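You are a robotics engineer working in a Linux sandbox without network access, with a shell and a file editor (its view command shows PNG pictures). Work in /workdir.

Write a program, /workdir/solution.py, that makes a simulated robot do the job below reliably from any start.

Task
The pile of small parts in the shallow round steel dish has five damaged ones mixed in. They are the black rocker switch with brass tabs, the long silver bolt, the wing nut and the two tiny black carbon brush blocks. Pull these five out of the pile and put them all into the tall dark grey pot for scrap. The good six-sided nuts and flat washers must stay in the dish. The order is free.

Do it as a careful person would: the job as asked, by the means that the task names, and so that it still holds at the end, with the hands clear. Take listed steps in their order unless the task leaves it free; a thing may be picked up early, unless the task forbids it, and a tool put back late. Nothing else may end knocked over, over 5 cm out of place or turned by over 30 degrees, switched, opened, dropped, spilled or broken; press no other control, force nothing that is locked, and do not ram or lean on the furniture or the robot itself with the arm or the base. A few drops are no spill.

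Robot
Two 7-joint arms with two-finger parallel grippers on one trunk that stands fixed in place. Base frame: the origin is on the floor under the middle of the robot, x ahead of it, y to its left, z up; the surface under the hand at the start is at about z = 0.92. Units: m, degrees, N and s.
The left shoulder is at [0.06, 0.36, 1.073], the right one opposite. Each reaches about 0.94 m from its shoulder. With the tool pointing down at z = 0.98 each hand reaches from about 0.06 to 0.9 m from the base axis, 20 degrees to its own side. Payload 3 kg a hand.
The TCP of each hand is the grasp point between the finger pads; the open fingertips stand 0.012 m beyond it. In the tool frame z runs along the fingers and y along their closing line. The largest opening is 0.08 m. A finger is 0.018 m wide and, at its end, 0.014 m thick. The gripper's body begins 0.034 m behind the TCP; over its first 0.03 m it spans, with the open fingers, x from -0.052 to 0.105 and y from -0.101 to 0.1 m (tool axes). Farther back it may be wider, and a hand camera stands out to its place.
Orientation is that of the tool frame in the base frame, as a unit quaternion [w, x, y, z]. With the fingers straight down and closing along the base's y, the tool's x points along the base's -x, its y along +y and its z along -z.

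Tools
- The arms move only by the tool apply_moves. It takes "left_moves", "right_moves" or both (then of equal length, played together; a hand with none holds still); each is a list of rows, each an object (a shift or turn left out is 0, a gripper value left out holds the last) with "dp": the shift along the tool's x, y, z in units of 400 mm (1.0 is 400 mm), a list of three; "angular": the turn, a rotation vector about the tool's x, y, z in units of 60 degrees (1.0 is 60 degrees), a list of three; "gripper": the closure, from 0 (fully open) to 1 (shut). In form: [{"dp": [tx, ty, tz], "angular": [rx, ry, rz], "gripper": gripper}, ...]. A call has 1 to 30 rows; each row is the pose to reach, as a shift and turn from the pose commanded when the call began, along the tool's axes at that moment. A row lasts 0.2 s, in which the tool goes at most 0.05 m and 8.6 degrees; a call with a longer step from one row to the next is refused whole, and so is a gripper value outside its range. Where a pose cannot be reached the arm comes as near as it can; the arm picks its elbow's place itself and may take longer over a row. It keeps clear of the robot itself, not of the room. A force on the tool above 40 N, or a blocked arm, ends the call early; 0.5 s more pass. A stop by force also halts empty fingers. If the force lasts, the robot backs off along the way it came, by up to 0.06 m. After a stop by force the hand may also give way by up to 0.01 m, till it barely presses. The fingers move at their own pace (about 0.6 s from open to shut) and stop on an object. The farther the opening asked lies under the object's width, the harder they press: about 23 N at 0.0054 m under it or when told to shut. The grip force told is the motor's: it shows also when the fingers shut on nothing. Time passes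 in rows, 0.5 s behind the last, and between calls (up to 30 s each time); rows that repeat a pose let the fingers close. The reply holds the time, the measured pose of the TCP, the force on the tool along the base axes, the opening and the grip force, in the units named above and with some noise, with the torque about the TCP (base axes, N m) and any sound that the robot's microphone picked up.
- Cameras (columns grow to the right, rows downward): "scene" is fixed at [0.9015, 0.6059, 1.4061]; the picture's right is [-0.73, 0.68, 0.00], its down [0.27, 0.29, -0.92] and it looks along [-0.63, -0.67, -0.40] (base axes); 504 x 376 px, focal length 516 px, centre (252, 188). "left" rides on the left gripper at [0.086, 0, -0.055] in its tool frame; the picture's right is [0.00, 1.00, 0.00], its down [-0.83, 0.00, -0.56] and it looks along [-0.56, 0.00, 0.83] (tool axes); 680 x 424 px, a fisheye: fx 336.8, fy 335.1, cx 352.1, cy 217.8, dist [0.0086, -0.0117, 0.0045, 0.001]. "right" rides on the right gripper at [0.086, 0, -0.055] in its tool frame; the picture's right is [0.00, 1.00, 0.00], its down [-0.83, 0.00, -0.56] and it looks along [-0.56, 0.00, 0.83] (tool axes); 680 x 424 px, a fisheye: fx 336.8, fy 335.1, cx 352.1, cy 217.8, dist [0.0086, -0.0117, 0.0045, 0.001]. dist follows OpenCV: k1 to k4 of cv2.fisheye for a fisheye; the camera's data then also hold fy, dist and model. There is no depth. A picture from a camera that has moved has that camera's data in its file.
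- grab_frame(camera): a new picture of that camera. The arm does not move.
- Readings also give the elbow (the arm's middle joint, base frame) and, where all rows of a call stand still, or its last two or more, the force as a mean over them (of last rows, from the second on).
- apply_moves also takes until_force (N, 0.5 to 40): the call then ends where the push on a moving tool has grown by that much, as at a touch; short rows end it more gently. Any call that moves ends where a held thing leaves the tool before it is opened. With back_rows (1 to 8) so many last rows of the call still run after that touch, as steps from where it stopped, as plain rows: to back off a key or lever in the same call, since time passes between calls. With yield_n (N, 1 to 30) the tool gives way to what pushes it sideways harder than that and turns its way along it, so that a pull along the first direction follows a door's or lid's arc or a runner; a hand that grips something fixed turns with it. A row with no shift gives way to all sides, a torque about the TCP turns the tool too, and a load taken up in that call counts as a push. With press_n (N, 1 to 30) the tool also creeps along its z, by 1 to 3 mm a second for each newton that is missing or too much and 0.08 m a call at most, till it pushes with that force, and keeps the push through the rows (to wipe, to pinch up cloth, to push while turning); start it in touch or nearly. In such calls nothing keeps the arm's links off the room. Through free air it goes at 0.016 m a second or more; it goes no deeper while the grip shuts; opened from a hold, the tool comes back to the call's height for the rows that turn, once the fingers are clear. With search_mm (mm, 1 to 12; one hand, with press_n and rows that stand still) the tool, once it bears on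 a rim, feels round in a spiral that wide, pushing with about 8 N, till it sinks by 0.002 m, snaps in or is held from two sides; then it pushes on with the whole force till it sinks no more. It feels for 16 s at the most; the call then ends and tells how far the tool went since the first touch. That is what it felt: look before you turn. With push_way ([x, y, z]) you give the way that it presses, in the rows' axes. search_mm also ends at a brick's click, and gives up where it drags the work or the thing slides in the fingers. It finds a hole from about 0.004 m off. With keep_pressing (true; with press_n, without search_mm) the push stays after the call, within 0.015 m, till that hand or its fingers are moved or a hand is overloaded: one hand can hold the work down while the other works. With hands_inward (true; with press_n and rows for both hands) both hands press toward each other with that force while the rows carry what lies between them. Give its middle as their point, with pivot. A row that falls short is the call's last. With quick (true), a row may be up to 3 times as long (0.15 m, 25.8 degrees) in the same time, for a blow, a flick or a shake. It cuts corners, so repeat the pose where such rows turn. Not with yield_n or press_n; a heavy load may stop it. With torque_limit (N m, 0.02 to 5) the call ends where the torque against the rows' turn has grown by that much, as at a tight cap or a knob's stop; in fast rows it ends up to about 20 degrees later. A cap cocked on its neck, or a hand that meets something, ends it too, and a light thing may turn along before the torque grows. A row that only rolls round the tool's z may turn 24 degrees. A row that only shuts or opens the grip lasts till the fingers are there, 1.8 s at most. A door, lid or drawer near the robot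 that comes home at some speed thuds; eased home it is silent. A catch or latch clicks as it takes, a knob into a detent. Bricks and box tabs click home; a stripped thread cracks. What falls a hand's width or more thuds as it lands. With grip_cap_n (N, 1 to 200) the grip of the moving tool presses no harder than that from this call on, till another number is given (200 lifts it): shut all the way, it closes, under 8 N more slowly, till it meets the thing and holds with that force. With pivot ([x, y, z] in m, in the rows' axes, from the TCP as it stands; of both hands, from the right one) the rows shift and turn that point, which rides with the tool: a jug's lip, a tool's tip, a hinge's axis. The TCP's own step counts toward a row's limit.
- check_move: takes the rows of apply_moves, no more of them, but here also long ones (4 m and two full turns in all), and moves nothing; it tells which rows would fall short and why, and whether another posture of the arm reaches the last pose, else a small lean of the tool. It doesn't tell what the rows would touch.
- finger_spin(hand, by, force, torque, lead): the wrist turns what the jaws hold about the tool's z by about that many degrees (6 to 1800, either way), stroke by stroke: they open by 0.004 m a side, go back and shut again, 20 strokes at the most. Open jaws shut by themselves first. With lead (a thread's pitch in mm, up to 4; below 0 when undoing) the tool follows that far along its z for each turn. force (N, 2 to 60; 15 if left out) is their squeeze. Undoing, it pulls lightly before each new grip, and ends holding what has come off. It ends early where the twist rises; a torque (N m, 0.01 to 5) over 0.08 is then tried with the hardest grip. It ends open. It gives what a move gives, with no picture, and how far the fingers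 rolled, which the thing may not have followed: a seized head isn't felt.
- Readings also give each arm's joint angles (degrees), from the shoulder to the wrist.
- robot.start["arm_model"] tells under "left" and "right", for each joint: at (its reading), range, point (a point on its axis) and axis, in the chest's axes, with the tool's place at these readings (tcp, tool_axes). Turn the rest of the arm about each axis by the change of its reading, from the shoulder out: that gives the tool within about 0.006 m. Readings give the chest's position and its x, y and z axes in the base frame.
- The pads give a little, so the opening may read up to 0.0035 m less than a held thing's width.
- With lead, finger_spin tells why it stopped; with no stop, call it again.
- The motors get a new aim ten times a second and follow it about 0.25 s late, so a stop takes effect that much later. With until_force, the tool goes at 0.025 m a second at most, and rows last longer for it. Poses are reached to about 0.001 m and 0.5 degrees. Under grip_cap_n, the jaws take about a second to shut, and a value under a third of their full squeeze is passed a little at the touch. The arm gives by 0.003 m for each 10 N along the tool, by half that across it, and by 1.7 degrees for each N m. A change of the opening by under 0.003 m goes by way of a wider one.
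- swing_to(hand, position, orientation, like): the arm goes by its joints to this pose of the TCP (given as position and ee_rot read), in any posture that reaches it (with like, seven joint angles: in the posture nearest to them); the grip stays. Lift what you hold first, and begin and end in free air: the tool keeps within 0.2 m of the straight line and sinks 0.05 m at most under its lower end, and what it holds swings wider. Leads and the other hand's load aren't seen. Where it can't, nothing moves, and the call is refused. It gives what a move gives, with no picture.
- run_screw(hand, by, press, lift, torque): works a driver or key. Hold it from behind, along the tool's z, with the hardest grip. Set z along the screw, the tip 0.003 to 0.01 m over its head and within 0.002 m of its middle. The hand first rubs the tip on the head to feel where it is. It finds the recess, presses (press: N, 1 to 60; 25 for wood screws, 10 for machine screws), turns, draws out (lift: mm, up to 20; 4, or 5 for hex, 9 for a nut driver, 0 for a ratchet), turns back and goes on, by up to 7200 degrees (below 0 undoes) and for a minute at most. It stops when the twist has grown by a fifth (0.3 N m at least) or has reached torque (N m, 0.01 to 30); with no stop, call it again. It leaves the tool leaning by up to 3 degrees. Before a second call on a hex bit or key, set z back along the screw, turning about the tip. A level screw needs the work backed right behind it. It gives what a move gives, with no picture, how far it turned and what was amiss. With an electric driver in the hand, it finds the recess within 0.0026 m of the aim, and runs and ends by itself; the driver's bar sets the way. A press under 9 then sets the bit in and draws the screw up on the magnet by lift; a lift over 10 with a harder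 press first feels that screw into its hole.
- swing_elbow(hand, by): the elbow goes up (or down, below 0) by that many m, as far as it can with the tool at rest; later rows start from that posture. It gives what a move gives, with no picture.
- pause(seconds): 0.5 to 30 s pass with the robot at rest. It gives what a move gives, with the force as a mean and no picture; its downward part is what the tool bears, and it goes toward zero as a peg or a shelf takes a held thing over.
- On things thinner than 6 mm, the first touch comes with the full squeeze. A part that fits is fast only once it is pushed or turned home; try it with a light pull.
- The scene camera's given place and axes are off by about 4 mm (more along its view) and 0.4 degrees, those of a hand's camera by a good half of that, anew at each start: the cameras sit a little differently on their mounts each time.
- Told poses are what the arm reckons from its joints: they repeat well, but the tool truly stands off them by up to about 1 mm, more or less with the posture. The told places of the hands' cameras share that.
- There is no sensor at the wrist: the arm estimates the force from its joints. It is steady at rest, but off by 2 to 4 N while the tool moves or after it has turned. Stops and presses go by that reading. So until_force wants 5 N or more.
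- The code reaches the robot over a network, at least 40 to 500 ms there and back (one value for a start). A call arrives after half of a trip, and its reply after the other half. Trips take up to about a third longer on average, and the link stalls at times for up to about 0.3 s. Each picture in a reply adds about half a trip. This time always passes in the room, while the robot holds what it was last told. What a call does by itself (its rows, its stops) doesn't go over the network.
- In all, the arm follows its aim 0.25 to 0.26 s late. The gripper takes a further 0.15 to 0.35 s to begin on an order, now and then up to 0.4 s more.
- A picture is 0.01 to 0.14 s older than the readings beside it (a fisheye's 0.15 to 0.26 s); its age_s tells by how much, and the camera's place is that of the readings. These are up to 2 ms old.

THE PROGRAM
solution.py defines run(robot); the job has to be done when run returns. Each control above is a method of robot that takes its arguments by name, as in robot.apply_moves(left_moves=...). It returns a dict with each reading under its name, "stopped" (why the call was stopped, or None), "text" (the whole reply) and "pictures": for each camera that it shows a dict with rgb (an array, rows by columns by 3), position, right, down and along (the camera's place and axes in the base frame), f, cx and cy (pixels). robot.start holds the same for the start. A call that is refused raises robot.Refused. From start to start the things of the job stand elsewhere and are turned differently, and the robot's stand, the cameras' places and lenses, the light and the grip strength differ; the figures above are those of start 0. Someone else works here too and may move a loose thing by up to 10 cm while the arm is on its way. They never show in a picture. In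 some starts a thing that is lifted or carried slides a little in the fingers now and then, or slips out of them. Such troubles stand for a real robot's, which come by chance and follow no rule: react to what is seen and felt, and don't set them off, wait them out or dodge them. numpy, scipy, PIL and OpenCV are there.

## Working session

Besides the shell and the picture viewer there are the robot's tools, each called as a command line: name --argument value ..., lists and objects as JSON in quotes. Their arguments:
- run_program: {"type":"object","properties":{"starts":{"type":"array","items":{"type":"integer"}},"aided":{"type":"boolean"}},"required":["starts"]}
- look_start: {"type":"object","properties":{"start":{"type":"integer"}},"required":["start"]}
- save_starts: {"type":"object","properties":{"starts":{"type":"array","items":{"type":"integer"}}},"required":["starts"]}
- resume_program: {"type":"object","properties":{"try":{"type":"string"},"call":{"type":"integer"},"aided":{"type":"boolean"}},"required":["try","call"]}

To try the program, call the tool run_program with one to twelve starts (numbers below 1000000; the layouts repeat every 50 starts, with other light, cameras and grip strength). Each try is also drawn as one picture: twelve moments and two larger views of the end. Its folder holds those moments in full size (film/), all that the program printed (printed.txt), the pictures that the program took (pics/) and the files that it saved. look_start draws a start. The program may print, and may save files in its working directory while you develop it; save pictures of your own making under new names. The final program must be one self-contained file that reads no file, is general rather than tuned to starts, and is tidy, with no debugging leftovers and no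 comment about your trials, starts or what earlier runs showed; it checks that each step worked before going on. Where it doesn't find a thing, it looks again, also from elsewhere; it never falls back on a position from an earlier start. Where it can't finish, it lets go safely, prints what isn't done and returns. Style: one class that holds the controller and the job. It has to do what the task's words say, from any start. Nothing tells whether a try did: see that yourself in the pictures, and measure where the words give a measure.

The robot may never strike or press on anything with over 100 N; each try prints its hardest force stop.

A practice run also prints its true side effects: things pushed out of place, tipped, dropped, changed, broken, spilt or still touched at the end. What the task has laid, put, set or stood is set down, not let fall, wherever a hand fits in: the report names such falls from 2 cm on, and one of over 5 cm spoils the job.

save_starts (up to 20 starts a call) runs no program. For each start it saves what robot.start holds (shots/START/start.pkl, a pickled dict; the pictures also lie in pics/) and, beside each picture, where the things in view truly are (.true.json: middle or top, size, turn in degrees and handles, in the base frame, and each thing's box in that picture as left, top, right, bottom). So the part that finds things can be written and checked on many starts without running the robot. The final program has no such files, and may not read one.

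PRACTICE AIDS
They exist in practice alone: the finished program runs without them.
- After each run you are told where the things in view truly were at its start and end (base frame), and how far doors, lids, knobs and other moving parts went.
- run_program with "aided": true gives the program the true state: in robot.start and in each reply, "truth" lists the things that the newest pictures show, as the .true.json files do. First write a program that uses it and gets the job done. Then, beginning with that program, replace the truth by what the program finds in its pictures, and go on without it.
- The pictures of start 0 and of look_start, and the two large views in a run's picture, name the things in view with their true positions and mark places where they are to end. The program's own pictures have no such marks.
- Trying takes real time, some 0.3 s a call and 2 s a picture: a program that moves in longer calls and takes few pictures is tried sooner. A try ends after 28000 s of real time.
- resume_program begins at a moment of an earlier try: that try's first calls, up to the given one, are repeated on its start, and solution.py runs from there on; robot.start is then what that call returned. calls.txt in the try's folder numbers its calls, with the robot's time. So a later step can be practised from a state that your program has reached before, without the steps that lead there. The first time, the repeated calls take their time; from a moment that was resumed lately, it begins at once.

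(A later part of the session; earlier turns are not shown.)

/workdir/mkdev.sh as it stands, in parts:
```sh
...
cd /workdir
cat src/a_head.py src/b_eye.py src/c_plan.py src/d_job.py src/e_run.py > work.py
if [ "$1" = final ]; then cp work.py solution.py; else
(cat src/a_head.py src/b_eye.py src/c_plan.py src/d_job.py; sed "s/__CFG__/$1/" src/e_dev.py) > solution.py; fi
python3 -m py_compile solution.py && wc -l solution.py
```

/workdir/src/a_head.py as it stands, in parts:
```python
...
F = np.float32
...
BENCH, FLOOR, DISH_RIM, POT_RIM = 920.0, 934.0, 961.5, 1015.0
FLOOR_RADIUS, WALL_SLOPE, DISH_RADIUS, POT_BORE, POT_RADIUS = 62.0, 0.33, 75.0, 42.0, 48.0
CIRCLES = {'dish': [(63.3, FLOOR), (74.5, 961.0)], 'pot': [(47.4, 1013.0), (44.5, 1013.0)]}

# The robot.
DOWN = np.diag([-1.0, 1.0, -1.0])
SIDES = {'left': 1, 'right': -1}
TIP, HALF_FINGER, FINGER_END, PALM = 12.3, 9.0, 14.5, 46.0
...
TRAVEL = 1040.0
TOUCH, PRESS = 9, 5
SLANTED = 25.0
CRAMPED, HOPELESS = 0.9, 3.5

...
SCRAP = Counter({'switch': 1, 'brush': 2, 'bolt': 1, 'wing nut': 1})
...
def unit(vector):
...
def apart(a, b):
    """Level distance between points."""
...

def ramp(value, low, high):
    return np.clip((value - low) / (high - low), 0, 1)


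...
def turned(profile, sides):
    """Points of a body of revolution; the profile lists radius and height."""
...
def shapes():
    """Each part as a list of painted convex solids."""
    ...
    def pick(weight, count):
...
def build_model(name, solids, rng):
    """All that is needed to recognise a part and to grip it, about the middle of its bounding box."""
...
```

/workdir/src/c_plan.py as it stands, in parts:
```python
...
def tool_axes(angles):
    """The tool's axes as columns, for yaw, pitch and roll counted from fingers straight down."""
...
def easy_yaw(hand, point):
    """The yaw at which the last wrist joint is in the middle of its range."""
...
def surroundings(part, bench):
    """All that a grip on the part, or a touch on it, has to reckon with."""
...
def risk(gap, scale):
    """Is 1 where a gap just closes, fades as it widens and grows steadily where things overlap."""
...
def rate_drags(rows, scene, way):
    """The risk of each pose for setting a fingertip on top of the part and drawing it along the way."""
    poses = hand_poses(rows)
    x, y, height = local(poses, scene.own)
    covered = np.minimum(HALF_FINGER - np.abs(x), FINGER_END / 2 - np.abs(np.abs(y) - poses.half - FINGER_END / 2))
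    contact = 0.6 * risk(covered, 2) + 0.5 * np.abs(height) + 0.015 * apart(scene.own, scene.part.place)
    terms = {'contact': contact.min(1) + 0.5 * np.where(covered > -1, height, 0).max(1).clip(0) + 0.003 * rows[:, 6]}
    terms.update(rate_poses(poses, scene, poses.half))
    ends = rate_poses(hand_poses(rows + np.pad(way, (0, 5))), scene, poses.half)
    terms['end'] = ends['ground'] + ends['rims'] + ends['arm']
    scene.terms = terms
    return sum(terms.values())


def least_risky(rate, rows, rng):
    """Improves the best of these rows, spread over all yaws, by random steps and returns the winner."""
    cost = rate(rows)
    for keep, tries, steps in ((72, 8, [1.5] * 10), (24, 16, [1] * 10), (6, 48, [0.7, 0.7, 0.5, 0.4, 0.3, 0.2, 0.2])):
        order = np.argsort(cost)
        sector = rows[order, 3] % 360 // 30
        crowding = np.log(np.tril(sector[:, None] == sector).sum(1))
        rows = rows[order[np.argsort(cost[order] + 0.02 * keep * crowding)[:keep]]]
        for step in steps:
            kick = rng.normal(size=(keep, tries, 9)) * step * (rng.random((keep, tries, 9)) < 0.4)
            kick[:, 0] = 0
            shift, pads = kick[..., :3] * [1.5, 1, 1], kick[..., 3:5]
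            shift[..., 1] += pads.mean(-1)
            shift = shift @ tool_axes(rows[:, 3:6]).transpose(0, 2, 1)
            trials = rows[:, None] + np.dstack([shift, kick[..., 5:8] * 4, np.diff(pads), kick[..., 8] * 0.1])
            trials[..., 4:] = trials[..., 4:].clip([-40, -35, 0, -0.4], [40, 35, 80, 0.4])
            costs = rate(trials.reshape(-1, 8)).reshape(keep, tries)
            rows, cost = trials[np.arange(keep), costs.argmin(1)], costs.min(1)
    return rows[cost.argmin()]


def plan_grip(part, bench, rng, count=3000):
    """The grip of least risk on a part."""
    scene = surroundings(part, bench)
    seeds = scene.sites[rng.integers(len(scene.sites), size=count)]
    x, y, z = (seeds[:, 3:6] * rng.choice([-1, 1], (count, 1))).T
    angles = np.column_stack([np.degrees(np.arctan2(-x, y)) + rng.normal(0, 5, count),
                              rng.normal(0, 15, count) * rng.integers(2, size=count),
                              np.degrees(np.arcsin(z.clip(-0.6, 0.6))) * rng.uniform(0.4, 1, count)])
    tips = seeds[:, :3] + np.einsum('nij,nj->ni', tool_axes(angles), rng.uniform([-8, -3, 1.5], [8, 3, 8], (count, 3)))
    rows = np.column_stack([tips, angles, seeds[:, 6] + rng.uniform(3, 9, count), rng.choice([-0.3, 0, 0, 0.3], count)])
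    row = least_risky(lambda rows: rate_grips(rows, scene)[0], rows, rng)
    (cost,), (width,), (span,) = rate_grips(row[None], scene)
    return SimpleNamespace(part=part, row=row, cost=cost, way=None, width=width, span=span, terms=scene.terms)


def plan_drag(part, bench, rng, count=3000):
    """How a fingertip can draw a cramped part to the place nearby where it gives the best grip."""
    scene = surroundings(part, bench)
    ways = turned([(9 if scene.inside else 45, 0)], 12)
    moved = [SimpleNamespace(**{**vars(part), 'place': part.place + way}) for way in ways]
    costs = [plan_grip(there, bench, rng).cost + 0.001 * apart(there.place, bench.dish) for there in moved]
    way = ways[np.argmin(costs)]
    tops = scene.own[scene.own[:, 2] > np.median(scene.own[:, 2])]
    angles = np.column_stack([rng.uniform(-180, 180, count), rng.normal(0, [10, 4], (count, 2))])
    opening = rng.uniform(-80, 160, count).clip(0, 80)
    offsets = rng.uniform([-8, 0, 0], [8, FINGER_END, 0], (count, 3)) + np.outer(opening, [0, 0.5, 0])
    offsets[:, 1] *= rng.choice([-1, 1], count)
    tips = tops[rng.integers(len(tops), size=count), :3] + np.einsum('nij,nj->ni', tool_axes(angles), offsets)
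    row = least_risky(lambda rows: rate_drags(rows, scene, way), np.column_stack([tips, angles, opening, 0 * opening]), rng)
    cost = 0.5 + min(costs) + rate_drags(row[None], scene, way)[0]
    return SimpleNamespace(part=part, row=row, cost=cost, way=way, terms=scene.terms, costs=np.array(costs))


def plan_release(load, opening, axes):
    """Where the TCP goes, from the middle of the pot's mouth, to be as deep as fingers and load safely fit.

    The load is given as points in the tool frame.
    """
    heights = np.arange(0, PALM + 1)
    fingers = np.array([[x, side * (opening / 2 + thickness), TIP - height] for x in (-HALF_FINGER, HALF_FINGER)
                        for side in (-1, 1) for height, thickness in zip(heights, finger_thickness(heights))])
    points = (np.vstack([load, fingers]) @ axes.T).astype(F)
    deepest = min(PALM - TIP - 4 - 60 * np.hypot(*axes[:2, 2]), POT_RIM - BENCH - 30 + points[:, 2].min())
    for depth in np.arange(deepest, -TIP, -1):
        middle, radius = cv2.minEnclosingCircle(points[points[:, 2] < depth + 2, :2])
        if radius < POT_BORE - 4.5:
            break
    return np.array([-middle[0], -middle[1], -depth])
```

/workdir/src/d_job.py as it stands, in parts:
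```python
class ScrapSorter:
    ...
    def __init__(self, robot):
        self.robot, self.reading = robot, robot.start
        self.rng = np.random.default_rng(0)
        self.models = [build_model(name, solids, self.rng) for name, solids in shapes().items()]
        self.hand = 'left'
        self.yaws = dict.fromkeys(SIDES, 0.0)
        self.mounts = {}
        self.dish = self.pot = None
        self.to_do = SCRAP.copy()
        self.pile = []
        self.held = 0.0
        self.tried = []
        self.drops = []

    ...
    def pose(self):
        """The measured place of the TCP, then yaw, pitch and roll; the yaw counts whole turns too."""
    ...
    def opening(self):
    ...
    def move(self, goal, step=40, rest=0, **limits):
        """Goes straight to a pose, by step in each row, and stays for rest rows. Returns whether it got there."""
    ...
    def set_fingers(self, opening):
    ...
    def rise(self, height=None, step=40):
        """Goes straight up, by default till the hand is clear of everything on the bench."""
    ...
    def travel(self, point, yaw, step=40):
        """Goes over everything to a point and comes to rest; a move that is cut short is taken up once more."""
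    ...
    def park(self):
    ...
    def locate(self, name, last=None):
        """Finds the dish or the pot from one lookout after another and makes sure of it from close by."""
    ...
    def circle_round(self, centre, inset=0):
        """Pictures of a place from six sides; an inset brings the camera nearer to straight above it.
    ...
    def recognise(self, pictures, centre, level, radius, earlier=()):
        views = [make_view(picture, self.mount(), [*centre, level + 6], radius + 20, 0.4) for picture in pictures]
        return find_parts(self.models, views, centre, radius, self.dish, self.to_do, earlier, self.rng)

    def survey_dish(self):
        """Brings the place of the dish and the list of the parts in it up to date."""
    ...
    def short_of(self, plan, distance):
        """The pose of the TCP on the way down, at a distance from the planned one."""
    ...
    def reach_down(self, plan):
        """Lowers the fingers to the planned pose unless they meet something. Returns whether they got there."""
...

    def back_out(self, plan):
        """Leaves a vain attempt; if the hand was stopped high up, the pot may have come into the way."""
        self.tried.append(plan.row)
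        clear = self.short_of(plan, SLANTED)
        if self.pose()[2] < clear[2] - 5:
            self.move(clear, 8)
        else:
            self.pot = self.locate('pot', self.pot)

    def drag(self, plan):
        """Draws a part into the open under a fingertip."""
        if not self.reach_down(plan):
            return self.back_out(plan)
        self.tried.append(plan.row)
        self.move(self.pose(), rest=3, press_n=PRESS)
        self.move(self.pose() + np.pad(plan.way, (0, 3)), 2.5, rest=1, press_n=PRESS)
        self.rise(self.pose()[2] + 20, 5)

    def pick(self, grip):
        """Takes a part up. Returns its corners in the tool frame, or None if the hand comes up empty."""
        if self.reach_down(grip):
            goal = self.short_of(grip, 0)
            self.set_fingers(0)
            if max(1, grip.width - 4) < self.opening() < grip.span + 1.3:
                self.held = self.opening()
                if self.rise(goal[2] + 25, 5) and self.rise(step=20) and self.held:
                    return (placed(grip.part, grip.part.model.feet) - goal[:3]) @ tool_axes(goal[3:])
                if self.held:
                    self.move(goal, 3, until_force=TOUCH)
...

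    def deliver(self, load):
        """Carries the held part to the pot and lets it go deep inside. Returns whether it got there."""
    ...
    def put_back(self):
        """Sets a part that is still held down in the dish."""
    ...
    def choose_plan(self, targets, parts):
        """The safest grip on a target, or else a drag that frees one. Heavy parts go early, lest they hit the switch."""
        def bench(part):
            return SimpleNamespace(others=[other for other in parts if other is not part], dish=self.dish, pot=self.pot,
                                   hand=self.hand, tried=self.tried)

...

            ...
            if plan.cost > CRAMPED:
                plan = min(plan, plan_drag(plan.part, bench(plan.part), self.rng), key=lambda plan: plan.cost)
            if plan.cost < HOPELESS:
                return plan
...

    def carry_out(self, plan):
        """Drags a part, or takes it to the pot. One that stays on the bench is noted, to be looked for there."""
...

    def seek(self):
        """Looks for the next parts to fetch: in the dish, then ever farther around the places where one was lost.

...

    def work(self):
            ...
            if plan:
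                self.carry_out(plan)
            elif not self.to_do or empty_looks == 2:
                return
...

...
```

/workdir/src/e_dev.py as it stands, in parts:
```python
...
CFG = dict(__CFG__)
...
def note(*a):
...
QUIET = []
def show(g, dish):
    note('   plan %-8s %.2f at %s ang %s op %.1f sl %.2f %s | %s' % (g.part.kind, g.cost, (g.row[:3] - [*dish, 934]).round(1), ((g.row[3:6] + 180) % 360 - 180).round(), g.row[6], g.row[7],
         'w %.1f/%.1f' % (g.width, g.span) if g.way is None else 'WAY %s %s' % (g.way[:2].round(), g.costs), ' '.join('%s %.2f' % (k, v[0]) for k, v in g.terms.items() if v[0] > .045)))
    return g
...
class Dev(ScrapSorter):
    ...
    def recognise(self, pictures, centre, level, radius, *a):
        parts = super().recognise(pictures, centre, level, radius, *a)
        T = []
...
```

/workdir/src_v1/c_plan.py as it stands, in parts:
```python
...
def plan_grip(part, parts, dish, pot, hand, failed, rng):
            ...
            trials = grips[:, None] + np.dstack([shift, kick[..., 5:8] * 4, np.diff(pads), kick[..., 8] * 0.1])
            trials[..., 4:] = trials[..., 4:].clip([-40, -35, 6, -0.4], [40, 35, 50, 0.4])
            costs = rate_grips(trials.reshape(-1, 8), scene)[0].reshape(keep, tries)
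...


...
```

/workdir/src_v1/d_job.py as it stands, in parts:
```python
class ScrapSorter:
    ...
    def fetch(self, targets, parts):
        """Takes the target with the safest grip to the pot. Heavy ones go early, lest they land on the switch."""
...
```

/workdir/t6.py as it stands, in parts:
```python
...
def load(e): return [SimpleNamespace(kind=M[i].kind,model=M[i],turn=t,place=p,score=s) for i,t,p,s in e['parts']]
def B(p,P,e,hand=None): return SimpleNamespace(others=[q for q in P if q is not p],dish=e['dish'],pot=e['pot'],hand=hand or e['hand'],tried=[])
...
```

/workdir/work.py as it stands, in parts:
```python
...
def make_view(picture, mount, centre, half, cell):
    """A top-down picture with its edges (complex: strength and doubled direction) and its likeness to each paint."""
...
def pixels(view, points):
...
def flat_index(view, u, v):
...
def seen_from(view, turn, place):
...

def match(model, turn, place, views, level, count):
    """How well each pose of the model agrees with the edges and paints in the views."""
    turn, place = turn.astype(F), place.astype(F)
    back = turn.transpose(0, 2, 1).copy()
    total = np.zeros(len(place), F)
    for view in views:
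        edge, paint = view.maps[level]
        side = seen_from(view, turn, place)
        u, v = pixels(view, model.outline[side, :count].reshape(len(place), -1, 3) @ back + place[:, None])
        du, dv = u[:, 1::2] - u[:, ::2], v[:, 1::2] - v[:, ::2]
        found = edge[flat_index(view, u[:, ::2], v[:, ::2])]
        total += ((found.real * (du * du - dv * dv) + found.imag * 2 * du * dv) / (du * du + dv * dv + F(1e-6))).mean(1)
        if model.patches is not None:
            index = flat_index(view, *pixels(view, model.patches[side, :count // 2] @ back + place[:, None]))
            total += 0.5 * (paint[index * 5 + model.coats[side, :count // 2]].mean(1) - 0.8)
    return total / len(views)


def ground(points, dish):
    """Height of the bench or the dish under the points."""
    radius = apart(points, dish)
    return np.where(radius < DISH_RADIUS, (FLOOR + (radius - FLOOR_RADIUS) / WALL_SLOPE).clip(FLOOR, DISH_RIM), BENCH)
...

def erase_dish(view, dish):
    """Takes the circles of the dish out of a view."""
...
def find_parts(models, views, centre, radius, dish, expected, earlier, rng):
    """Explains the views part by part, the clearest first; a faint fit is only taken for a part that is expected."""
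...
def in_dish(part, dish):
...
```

View /workdir/v/t7.png

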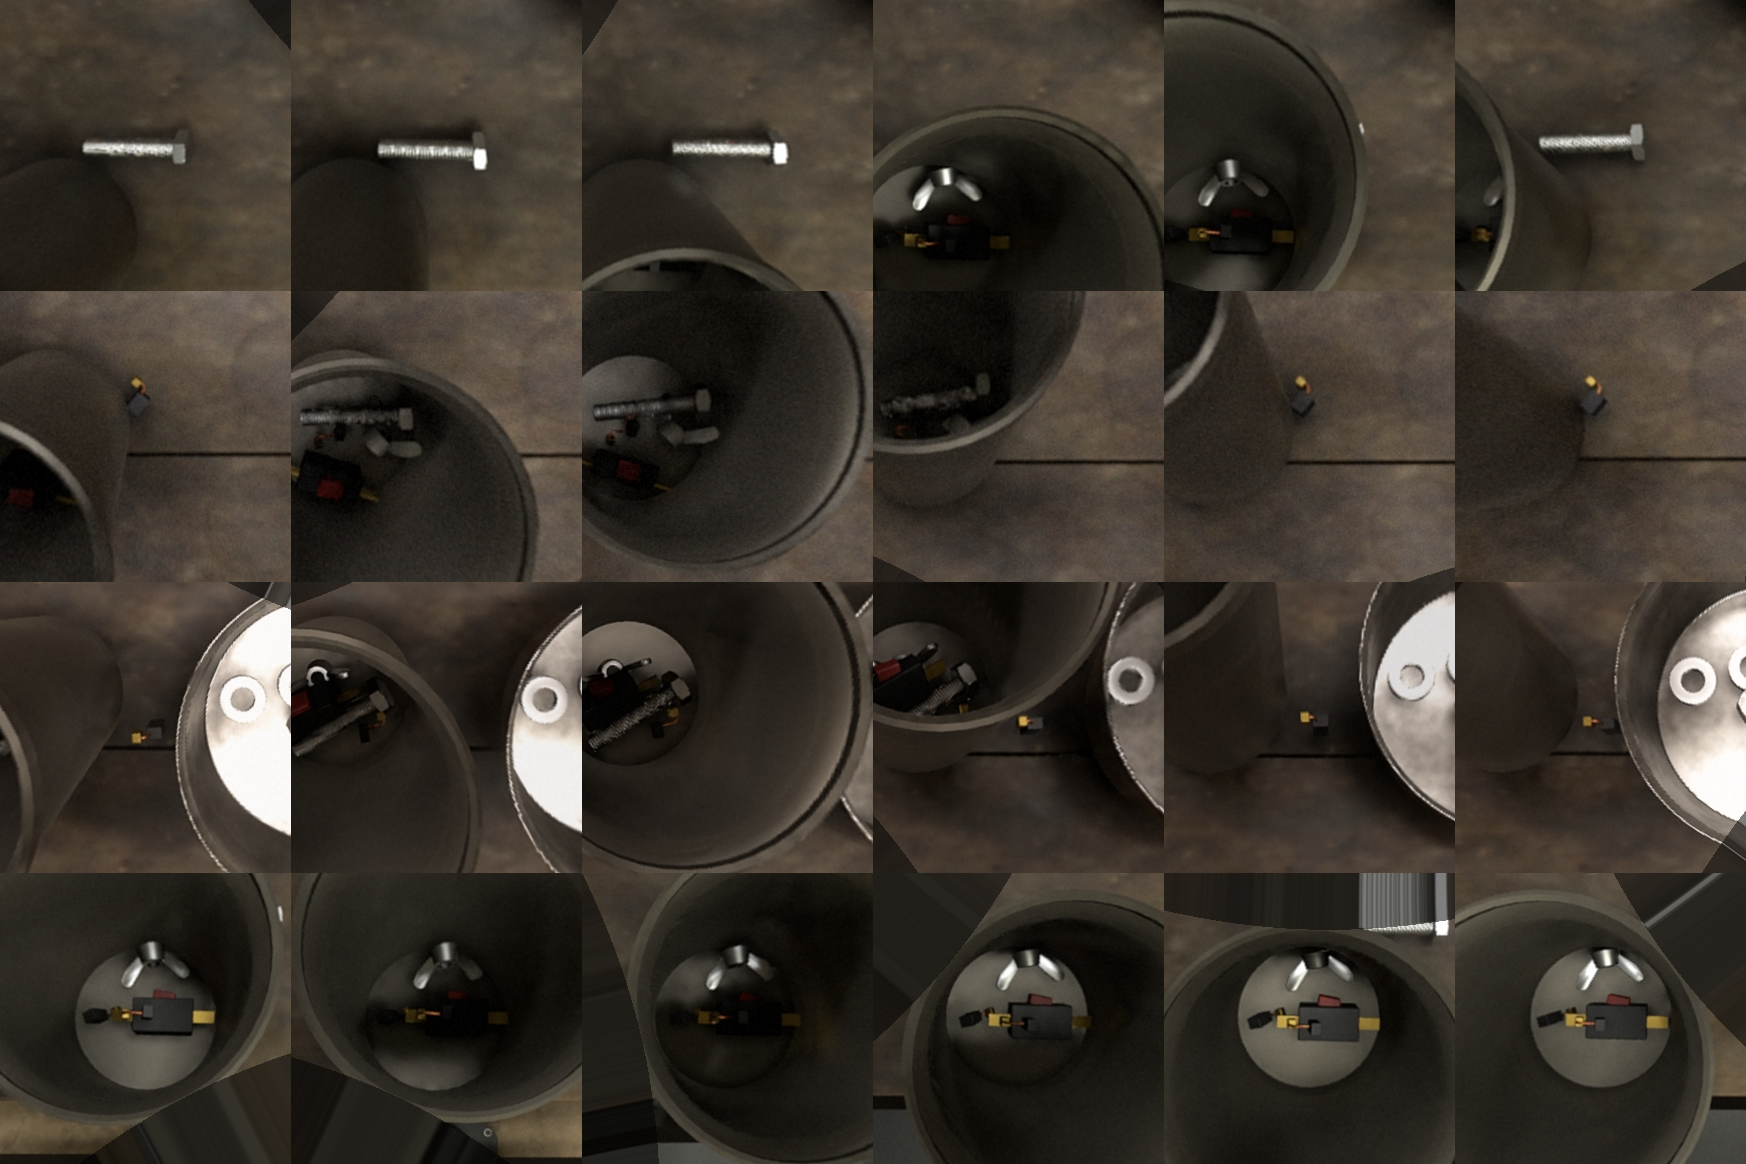

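```bash
cd /workdir; python3 - <<'E'
s=open('src/b_eye.py').read()
old=s[s.index('def match('):s.index('def ground(')]
new='''def match(model, turn, place, views, level, count):
    """How well each pose of the model agrees with the edges and paints in the views, as far as they show it."""
    turn, place = turn.astype(F), place.astype(F)
    back = turn.transpose(0, 2, 1).copy()
    total, in_sight = np.zeros((2, len(place)), F)
    for view in views:
        edge, paint = view.maps[level]
        side = seen_from(view, turn, place)
        u, v = pixels(view, model.outline[side, :count].reshape(len(place), -1, 3) @ back + place[:, None])
        du, dv = u[:, 1::2] - u[:, ::2], v[:, 1::2] - v[:, ::2]
        index = flat_index(view, u[:, ::2], v[:, ::2])
        found, shown = edge[index], view.seen.ravel()[index].mean(1, dtype=F)
        total += ((found.real * (du * du - dv * dv) + found.imag * 2 * du * dv) / (du * du + dv * dv + F(1e-6))).mean(1)
        in_sight += shown
        if model.patches is not None:
            index = flat_index(view, *pixels(view, model.patches[side, :count // 2] @ back + place[:, None]))
            total += 0.5 * (paint[index * 5 + model.coats[side, :count // 2]].mean(1) - 0.8 * shown)
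    return (total + 0.03 * (in_sight - len(views))) / in_sight.clip(len(views) / 2.5)


'''
s=s.replace(old,new)
s=s.replace('''def erase_dish(view, dish):''','''def hide_behind(view, name, middle):
    """Takes out of a view what the wall of the dish or the pot hides."""
    ground_plan = np.moveaxis(np.indices(view.seen.shape), 0, -1) * view.cell + view.corner
    heights = np.linspace(view.level, WALLS[name][1][1], 8)
    radii = np.interp(heights, *np.transpose(WALLS[name])[::-1])
    beyond = [apart(ground_plan + (view.origin[:2] - ground_plan) * (z - view.level) / (view.origin[2] - view.level), middle)
              - radius for z, radius in zip(heights, radii)]
    hidden = (np.min(beyond, 0) < 4) & (np.max(beyond, 0) > -4)
    view.seen[hidden] = view.edge[hidden] = view.paint[hidden] = 0


def erase_dish(view, dish):''')
s=s.replace("view.seen[hidden] = view.edge[hidden] = view.paint[hidden] = 0","view.seen[hidden], view.edge[hidden], view.paint[hidden] = False, 0, 0")
open('src/b_eye.py','w').write(s)
s=open('src/a_head.py').read()
s=s.replace("(44.5, 1013.0)]}\n","(44.5, 1013.0)]}\nWALLS = {'dish': [(58.0, BENCH), (72.5, DISH_RIM)], 'pot': [(45.0, BENCH), (45.0, POT_RIM)]}\n")
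open('src/a_head.py','w').write(s)
s=open('src/d_job.py').read()
s=s.replace('''        return find_parts(self.models, views''','''        for view in views if level < FLOOR else ():
            hide_behind(view, 'dish', self.dish)
            hide_behind(view, 'pot', self.pot)
        return find_parts(self.models, views''')
open('src/d_job.py','w').write(s)
E
./mkdev.sh "drops=0" >/dev/null
cat > t8.py <<'E'
# re-evaluates logged bench/pot surveys
import pickle,sys,glob,time
from work import *
from multiprocessing import Pool
np.set_printoptions(suppress=True,precision=0,linewidth=200); cv2.setNumThreads(1)
rng=np.random.default_rng(0)
M=[build_model(k,s,rng) for k,s in shapes().items()]
TRUE = {'spare switch': 'switch', 'used carbon brush': 'brush', 'worn carbon brush': 'brush', 'bolt': 'bolt', 'wing nut': 'wing nut', 'nut': 'nut', 'washer': 'washer'}
def one(job):
    f,k,e=job
    views=[make_view(p,e['mount'],[*e['centre'],e['level']+6],e['radius']+20,.4) for p in e['pics']]
    for v in views:
        hide_behind(v,'dish',e['dish']); hide_behind(v,'pot',e['pot'])
    P=find_parts(M,views,e['centre'],e['radius'],e['dish'],SCRAP,[],np.random.default_rng(1))
    o=[];hit=set();T=e['truth']; inpot=e['level']>920
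    for p in P:
        if (apart(p.place,e['pot'])<48)!=inpot or in_dish(p,e['dish']): continue
        d=[np.linalg.norm((np.array(t['centre'])*1000-p.place)*[1,1,.5]) if TRUE[t['name']]==p.kind else 99 for t in T]+[99]
        s='%s%d'%(p.kind[:3],p.score*100)
        if min(d)<6: hit.add(int(np.argmin(d))); s+='/%.1f(r%d,p%d)'%(min(d),apart(p.place,e['centre']),apart(p.place,e['pot']))
        else: s='FALSE:'+s+str(p.place-[*e['dish'],920])
        o.append(s)
    for i,t in enumerate(T):
        c=np.array(t['centre'])*1000
        if i not in hit and apart(c,e['centre'])<e['radius'] and (apart(c,e['pot'])<48)==inpot and apart(c,e['dish'])>62: o.append('MISS:%s(r%d,p%d)'%(t['name'][:4],apart(c,e['centre']),apart(c,e['pot'])))
    return '%s %d %s %s'%(f,k,'POT' if inpot else '',' '.join(o))
def jobs():
    for f in sorted(sum([glob.glob('runs/'+a+'/log.pkl') for a in sys.argv[1:]],[])):
        seen=[]
        for k,e in enumerate(pickle.load(open(f,'rb'))):
            key=np.r_[e['centre'],e['level']*10]
            if e['level']<930 and not any(np.abs(key-o).max()<15 for o in seen):
                seen.append(key); yield f.split('/')[1],k,e
with Pool(2) as p:
    for r in p.imap(one,jobs()): print(r,flush=True)
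E
export OMP_NUM_THREADS=1 OPENBLAS_NUM_THREADS=1; time python3 t8.py '019*' '017*' 018_start7
```

```text
017_start0 7  bru24/0.9(r35,p221)
018_start7 8  win41/0.8(r59,p63) FALSE:bru11[ 44. 331.  11.]
018_start7 9  win42/0.5(r0,p63) FALSE:bru12[ 24. 334.   9.] FALSE:was22[-21. 304.   9.]
018_start7 28 POT swi43/2.9(r10,p10) FALSE:bol51[ 70. 401.  24.] FALSE:bru27[ 22. 423.   5.] FALSE:bru25[ 58. 427.   6.] MISS:bolt(r17,p17) MISS:worn(r28,p28) MISS:used(r31,p31)
018_start7 31  
018_start7 32  FALSE:was41[187. 417.   4.] FALSE:bru23[ 95. 377.  11.] FALSE:was49[185. 436.  10.] FALSE:win19[186. 452.  12.]
018_start7 33  FALSE:was56[188. 312.   8.] FALSE:was55[193. 436.   5.] FALSE:bru38[183. 365.  11.] FALSE:was53[187. 465.   7.] FALSE:bru35[183. 391.   7.] FALSE:was48[188. 344.   5.] FALSE:win34[219. 432.  19.] FALSE:was51[187. 413.   9.] FALSE:nut26[205. 420.   9.]
018_start7 35  FALSE:bru43[243. 439.   7.] FALSE:bru37[300. 453.   4.] FALSE:swi18[183. 456.  21.] FALSE:was36[207. 440.  -3.] FALSE:nut31[270. 411.  10.] FALSE:win22[258. 449.  11.]
018_start7 41  FALSE:swi30[271. 418.  18.] FALSE:was62[190. 489.  10.] FALSE:bru40[253. 501.   7.] FALSE:bru37[254. 511.  15.] FALSE:was48[190. 461.   7.] FALSE:was44[190. 439.   7.] FALSE:win32[221. 436.  14.] FALSE:was39[188. 433.   4.]
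018_start7 43  FALSE:bol62[208. 429.  27.] FALSE:bru46[268. 448.   6.] FALSE:bru34[239. 456.   6.] FALSE:swi14[282. 471.   8.] FALSE:nut33[269. 412.  11.] FALSE:win24[240. 435.  16.] FALSE:was27[319. 409.  10.] FALSE:nut27[298. 449.  12.]
018_start7 44  FALSE:bru45[268. 446.  10.] FALSE:bru33[312. 451.  11.] FALSE:was30[275. 457.  14.] FALSE:nut29[291. 448.  12.] FALSE:win20[266. 408.  13.] FALSE:nut27[292. 403.   8.]
018_start7 49  FALSE:was59[199. 436.   8.] FALSE:bru40[192. 448.   7.] FALSE:bru40[241. 438.   7.] FALSE:was50[185. 494.   5.] FALSE:swi12[230. 448.  14.] FALSE:was34[204. 426.   8.] FALSE:win21[255. 416.  13.]
019_start14 7  win37/1.1(r65,p130) FALSE:bru11[ 67. 230.   7.]
019_start14 8  win39/0.8(r0,p130)
019_start2 7  bru38/0.6(r22,p51) FALSE:bru21[-54. 365.   7.] FALSE:was27[-25. 311.   9.] FALSE:was24[-25. 282.   9.]
019_start2 8 POT swi35/1.1(r23,p23) FALSE:bru27[-15. 324.   7.] bru24/4.9(r46,p46) bol15/0.9(r11,p11) MISS:worn(r7,p7) MISS:wing(r22,p22)
019_start2 9  
019_start2 10  FALSE:bru17[ 36. 393.   8.] FALSE:bru11[ 13. 414.  13.]
019_start2 11  FALSE:bru17[ -9. 415.   7.]
019_start2 12  
019_start2 13  
019_start2 14  
019_start2 16  bru38/0.4(r22,p51) FALSE:bru13[-16. 318.   8.]
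019_start21 7  win46/0.5(r27,p87) bol23/1.4(r3,p67) FALSE:bru11[-155.  127.    9.] FALSE:bru9[-179.  125.   10.]
019_start21 10 POT FALSE:bru33[-136.  149.   10.] win33/1.0(r27,p27) FALSE:bru25[-190.  128.    3.] swi27/2.6(r10,p10) MISS:worn(r2,p2) MISS:used(r22,p22)
019_start21 11  bol22/1.9(r68,p66) FALSE:bru11[-207.  209.    9.]
019_start21 12  
019_start21 13  FALSE:bru17[-129.  190.    6.] FALSE:was25[-27. 258.   8.] FALSE:was24[-27. 203.   8.] FALSE:was22[-20. 179.  10.] FALSE:was22[-27. 284.   8.] FALSE:was22[-20. 231.  10.]
019_start21 14  FALSE:bru14[-146.  213.   10.]
019_start21 15  FALSE:bru18[-212.  143.    6.] FALSE:bru17[-210.  140.    6.]
019_start21 16  
019_start21 17  
019_start32 8  bru33/1.6(r3,p62) FALSE:bru12[-25. 118.   4.]
019_start32 10  bru33/1.6(r22,p62) FALSE:was22[-25. 111.   8.]
019_start38 8  win48/0.9(r23,p111) FALSE:was26[-18. 343.   9.]
019_start5 7  FALSE:bru11[116. 246.   8.] FALSE:bru10[ 99. 260.   7.]
019_start5 8 POT FALSE:bru26[100. 288.   7.] FALSE:bru24[164. 324.  14.] FALSE:swi19[108. 277.  18.] win28/0.9(r19,p19) MISS:spar(r15,p15) MISS:bolt(r18,p18) MISS:worn(r34,p34)
019_start5 9  FALSE:bru13[161. 241.  11.] FALSE:was24[196. 301.   9.] FALSE:was22[193. 173.  10.]
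019_start5 10  FALSE:bru13[131. 333.   6.] FALSE:was22[193. 305.   9.]
019_start5 11  bru35/1.1(r34,p81)
019_start7 8  FALSE:was26[-22. 314.   9.] FALSE:bru9[ 18. 338.  11.] FALSE:bru9[ 66. 335.  13.] FALSE:was23[-22. 355.   8.]
019_start7 9 POT swi25/3.2(r22,p22) bru42/1.2(r28,p28) FALSE:bol44[ 40. 397.  12.] FALSE:bru25[  5. 373.  10.] MISS:bolt(r8,p8) MISS:worn(r12,p12)
019_start7 10  FALSE:bru18[ 85. 351.   9.] FALSE:bru13[ 58. 333.  10.]
019_start7 11  
019_start7 12  FALSE:bru16[ -0. 394.   7.]
019_start7 13  FALSE:was24[-27. 286.   7.] FALSE:was22[-27. 321.   7.]
019_start7 14  FALSE:was22[-18. 254.  10.]
019_start7 15  win36/1.0(r36,p168)
019_start7 17  win38/1.8(r7,p174) FALSE:was23[-15. 188.   8.]
019_start8 7  FALSE:bru11[-94. 370.  12.]
019_start8 8 POT FALSE:bru34[-113.  457.    3.] FALSE:bru23[-51. 393.   5.] FALSE:swi13[-92. 396.  14.] MISS:bolt(r7,p7) MISS:worn(r20,p20) MISS:used(r11,p11) MISS:wing(r12,p12)
019_start8 9  
019_start8 10  FALSE:bru16[-62. 460.   8.] FALSE:bru14[-100.  465.    9.] FALSE:was25[-21. 388.  10.] FALSE:was22[-20. 435.  10.]
019_start8 11  FALSE:bru15[-121.  452.   10.]
019_start8 12  
019_start8 13  swi33/1.2(r46,p145)
019_start8 14  swi27/1.3(r0,p145)
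real	6m9.961s
user	11m58.209s
sys	0m2.236s
```

```bash
cd /workdir; python3 - <<'E'
s=open('src/c_plan.py').read()
a=s.index('def plan_drag'); b=s.index('def plan_release')
s=s[:a]+'''def plan_drag(part, bench, rng, count=3000):
    """How the shut fingers can draw a cramped part to the place nearby where it gives the best grip."""
    scene, ways = surroundings(part, bench), turned([(DRAG, 0)], 12)
    costs = [plan_grip(changed(part, place=part.place + way), bench, rng).cost for way in ways]
    way = ways[np.argmin(costs)]
    angles = np.column_stack([rng.uniform(-180, 180, count), rng.normal(0, [10, 4], (count, 2))])
    tops = scene.own[np.argsort(-scene.own[:, 2])[rng.integers(len(scene.own) // 2, size=count)], :3]
    tips = tops + np.einsum('nij,nj->ni', tool_axes(angles), rng.uniform(-1, 1, (count, 3)) * [HALF_FINGER, FINGER_END, 0])
    row = least_risky(lambda rows: rate_drags(rows, scene, way), np.hstack([tips, angles, np.zeros((count, 2))]), rng)
    cost = DETOUR + min(costs) + rate_drags(row[None], scene, way)[0]
    return SimpleNamespace(action='drag', part=part, row=row, cost=cost, way=way, terms=scene.terms, costs=np.array(costs))


def plan_slide(part, bench, rng):
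    """How the pot, held by its wall, can be slid away from a part without getting far from where it stood."""
    ways = turned([(SLIDE, 0)], 12) - [*bench.slid, 0]
    costs = [plan_grip(part, changed(bench, pot=place), rng).cost + risk(apart(place, bench.dish) - DISH_RADIUS - POT_RADIUS, 3)
             if apart(place, part.place) > apart(bench.pot, part.place) + 10 else np.inf for place in bench.pot + ways[:, :2]]
    angles = [easy_yaw(bench.hand, bench.pot), 0, 0]
    wall = [*bench.pot, POT_RIM - 15] - SIDES[bench.hand] * tool_axes(angles)[:, 1] * (POT_BORE + POT_RADIUS) / 2
    return SimpleNamespace(action='slide', part=part, row=np.r_[wall, angles, 26, 0], cost=DETOUR + min(costs),
                           way=ways[np.argmin(costs)], terms={}, costs=np.array(costs))


'''+s[b:]
s=s.replace("return SimpleNamespace(part=part, row=row, cost=cost, way=None,","return SimpleNamespace(action='fetch', part=part, row=row, cost=cost,")
s=s.replace('''    covered = np.minimum(HALF_FINGER - np.abs(x), FINGER_END / 2 - np.abs(np.abs(y) - poses.half - FINGER_END / 2))
''','''    covered = np.minimum(HALF_FINGER - np.abs(x), FINGER_END - np.abs(y))
''').replace("+ 0.003 * rows[:, 6]}","+ rows[:, 6]}").replace("[40, 35, 80, 0.4]","[40, 35, 50, 0.4]")
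s=s.replace('"""The risk of each pose for setting a fingertip on top','"""The risk of each pose for setting the fingertips on top')
open('src/c_plan.py','w').write(s)

s=open('src/a_head.py').read()
s=s.replace("CRAMPED, HOPELESS = 0.9, 3.5","CRAMPED, HOPELESS, DETOUR = 0.9, 3.5, 0.5\nDRAG, SLIDE = 12.0, 42.0")
s=s.replace('''def ramp(''','''def changed(thing, **fields):
    return SimpleNamespace(**{**vars(thing), **fields})


def ramp(''')
open('src/a_head.py','w').write(s)

s=open('src/d_job.py').read()
s=s.replace("        self.dish = self.pot = None\n","        self.dish = self.pot = None\n        self.slid = np.zeros(2)\n")
a=s.index('    def drag(self'); b=s.index('    def pick(self')
s=s[:a]+'''    def drag(self, plan):
        """Draws a part into the open under the fingertips."""
        if self.reach_down(plan):
            self.move(self.pose(), rest=3, press_n=PRESS)
            self.move(self.pose() + np.pad(plan.way, (0, 3)), 2.5, rest=1, press_n=PRESS)
        self.back_out(plan)

    def slide(self, plan):
        """Takes the pot by its wall and slides it away from a part that lies against it."""
        if self.reach_down(plan):
            self.set_fingers(0)
            start = self.pose()
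            if 2 < self.opening() < 10:
                self.move(start + np.pad(plan.way, (0, 3)), 4, rest=1, until_force=2 * TOUCH)
            self.slid += (self.pose() - start)[:2]
            self.set_fingers(plan.row[6])
        self.pot = self.locate('pot', self.pot)

'''+s[b:]
a=s.index('    def back_out'); b=s.index('    def drag(self')
s=s[:a]+'''    def back_out(self, plan):
        """Leaves the place of an attempt; if the hand was stopped high up, the pot may have come into the way."""
        self.tried.append(plan.row)
        height = self.pose()[2] - self.short_of(plan, 0)[2]
        if height < 15:
            self.move(self.pose() + self.short_of(plan, SLANTED) - self.short_of(plan, max(height, 0)), 8)
        else:
            self.pot = self.locate('pot', self.pot)

'''+s[b:]
s=s.replace("hand=self.hand, tried=self.tried)","slid=self.slid, hand=self.hand, tried=self.tried)")
s=s.replace('''                plan = min(plan, plan_drag(plan.part, bench(plan.part), self.rng), key=lambda plan: plan.cost)
''','''                remedy = plan_slide if self.pot_hinders(plan.part) else plan_drag
                plan = min(plan, remedy(plan.part, bench(plan.part), self.rng), key=lambda plan: plan.cost)
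''')
s=s.replace('''                remedy = plan_slide if self.pot_hinders(plan.part) else plan_drag
                plan = min(plan, remedy(plan.part, bench(plan.part), self.rng), key=lambda plan: plan.cost)
''','''                remedies = [plan_drag, plan_slide] if apart(plan.part.place, self.pot) < 120 else [plan_drag]
                plan = min(plan, *(remedy(plan.part, bench(plan.part), self.rng) for remedy in remedies),
                           key=lambda plan: plan.cost)
''')
a=s.index('    def carry_out'); b=s.index('    def seek')
s=s[:a]+'''    def fetch(self, grip):
        """Takes a part to the pot."""
        load = self.pick(grip)
        if load is not None and self.deliver(load):
            self.to_do -= Counter([grip.part.kind])
        self.put_back()

'''+s[b:]
s=s.replace('''                self.carry_out(plan)
''','''                if not in_dish(plan.part, self.dish):
                    self.drops.append(plan.part.place[:2])
                getattr(self, plan.action)(plan)
''')
open('src/d_job.py','w').write(s)

s=open('src/e_dev.py').read()
s=s.replace("if g.way is None else","if g.action == 'fetch' else")
s=s.replace("_fv = ","""_slide = plan_slide
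def plan_slide(part, bench, *a):
    QUIET.append(1); g = _slide(part, bench, *a); QUIET.pop()
    return show(g, bench.dish)
_fv = """,1)
s=s.replace('''    def drag(self, plan):
''','''    def slide(self, plan):
        b = self.pot; super().slide(plan); note('  slide', (self.pot - b).round(1), self.slid, 'call', self.calls); self.ev.append('slide')
    def work(self):
        if not CFG.get('clutter'): return super().work()
        self.hand = 'right'; self.park(); self.hand = 'left'
        self.pot = self.locate('pot'); self.dish = self.locate('dish'); self.survey_dish()
        spots = []
        for part in sorted([p for p in self.pile if p.kind in SCRAP], key=lambda p: ['wing nut', 'switch', 'brush', 'bolt'].index(p.kind)):
            for _ in range(3):
                if part.kind == 'bolt' or _: self.survey_dish()
                T = [p for p in self.pile if p.kind == part.kind]
                plan = T and self.choose_plan(T[:1], self.pile)
                if not plan: break
                if plan.action == 'drag': self.drag(plan); continue
                load = self.pick(plan)
                if load is None: continue
                self.pile.remove(plan.part) if 0 else None
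                self.pile = [p for p in self.pile if p is not plan.part]
                a = self.drng.uniform(0, 2 * np.pi); w = np.array([np.cos(a), np.sin(a)])
                if len(spots) % 2: spot = self.dish + self.drng.uniform(78, 90) * unit(unit(self.pot - self.dish) + .9 * w)
                else: spot = self.pot + self.drng.uniform(52, 85) * unit(unit(self.dish - self.pot) + .9 * w)
                h = max(TRAVEL, POT_RIM + 16 + load[:, 2].max())
                self.rise(h); self.travel([*spot, h], self.pose()[3] + self.drng.normal() * 30, 25); self.held = 0; self.set_fingers(self.opening() + 15)
                spots.append(spot); break
        spots += [self.dish + np.array(o) + self.drng.normal(size=2) * 20 for o in [(211, 143), (200, 60), (230, -130), (240, 280), (170, 380), (230, -20)]]
        self.nofind = True
        for spot in spots: self.recognise(self.circle_round(spot), spot, BENCH, 70)
    def drag(self, plan):
''',1)
s=s.replace("parts = super().recognise(pictures, centre, level, radius, *a)","parts = [] if getattr(self, 'nofind', 0) else super().recognise(pictures, centre, level, radius, *a)")
open('src/e_dev.py','w').write(s)
E
./mkdev.sh "clutter=1"; cat > t9.py <<'E'
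from t6 import *
for f,k in (('019_start2',16),('019_start32',8),('018_start7',9)):
    e=pickle.load(open(f'runs/{f}/log.pkl','rb'))[k]; P=load(e); print(f)
    for p in P:
        if p.kind in SCRAP and apart(p.place,e['pot'])>48:
            b=B(p,P,e,'left'); b.slid=np.zeros(2)
            for fn in (plan_grip,plan_drag,plan_slide):
                t=time.time(); g=fn(p,b,rng); g.way=getattr(g,'way',None); print(show(g,e['pot']),'%.1fs'%(time.time()-t))
E
export OMP_NUM_THREADS=1 OPENBLAS_NUM_THREADS=1; python3 t9.py
```

```text
1347 solution.py
019_start2
brush    11.54 at [ 20.4 -47.3  -2.8] ang [-127.   39.  -10.] op 21.3 sl 0.40 | hold 1.81 entry 0.10 fit 0.06 rims 9.15 lean 0.36 0.3s
brush    13.11 at [ 25.1 -68.6  -4.6] ang [ 70. -17.  10.] op 0.0 sl -0.38 WAY [ -6. -10.] [10.9 18.  15.6 18.1 23.  23.2 11.7  9.4  6.2  6.3  7.1  7.3]| contact 4.75 rims 1.34 lean 0.11 end 0.20 3.5s
brush    0.97 at [-37.4 -25.   66. ] ang [-56.   0.   0.] op 26.0 sl 0.00 WAY [ 0. 42.] [inf 3.3 0.7 0.5 0.6 1.5 3.6 inf inf inf inf inf]|  1.9s
019_start32
brush    7.96 at [-23.7 -47.4  10.5] ang [-93.  40.  13.] op 10.1 sl 0.00 | hold 5.18 rims 2.42 lean 0.34 0.3s
brush    10.42 at [-21.9 -48.9  13.2] ang [-91.  40.  10.] op 0.0 sl -0.22 WAY [-10.  -6.] [ 9.9 11.4 12.6 11.2 10.2  7.8  6.   4.9  6.3 16.5  7.9  6.7]| contact 3.96 rims 0.40 lean 0.35 end 0.30 3.5s
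brush    0.89 at [-44.1  -8.8  66. ] ang [-79.   0.   0.] op 26.0 sl 0.00 WAY [36. 21.] [0.9 0.4 0.6 1.  1.2 2.1 inf inf inf inf inf inf]|  1.6s
018_start7
wing nut 3.71 at [ 18.8 -56.3   6.3] ang [-60.  40.  13.] op 18.7 sl -0.35 | hold 2.25 entry 0.08 rims 0.94 lean 0.37 0.3s
wing nut 2.33 at [ 27.5 -74.9  -2.3] ang [-127.   32.   -6.] op 0.0 sl 0.27 WAY [  6. -10.] [ 2.8  4.6  6.6 10.1  9.3  7.3  4.3  2.3  1.5  1.3  1.3  1.5]| contact 0.25 lean 0.24 3.8s
wing nut 1.05 at [-41.3 -17.9  66. ] ang [-67.   0.   0.] op 26.0 sl 0.00 WAY [ 0. 42.] [inf 0.8 0.6 0.5 0.6 0.7 1.  inf inf inf inf inf]|  1.9s
```

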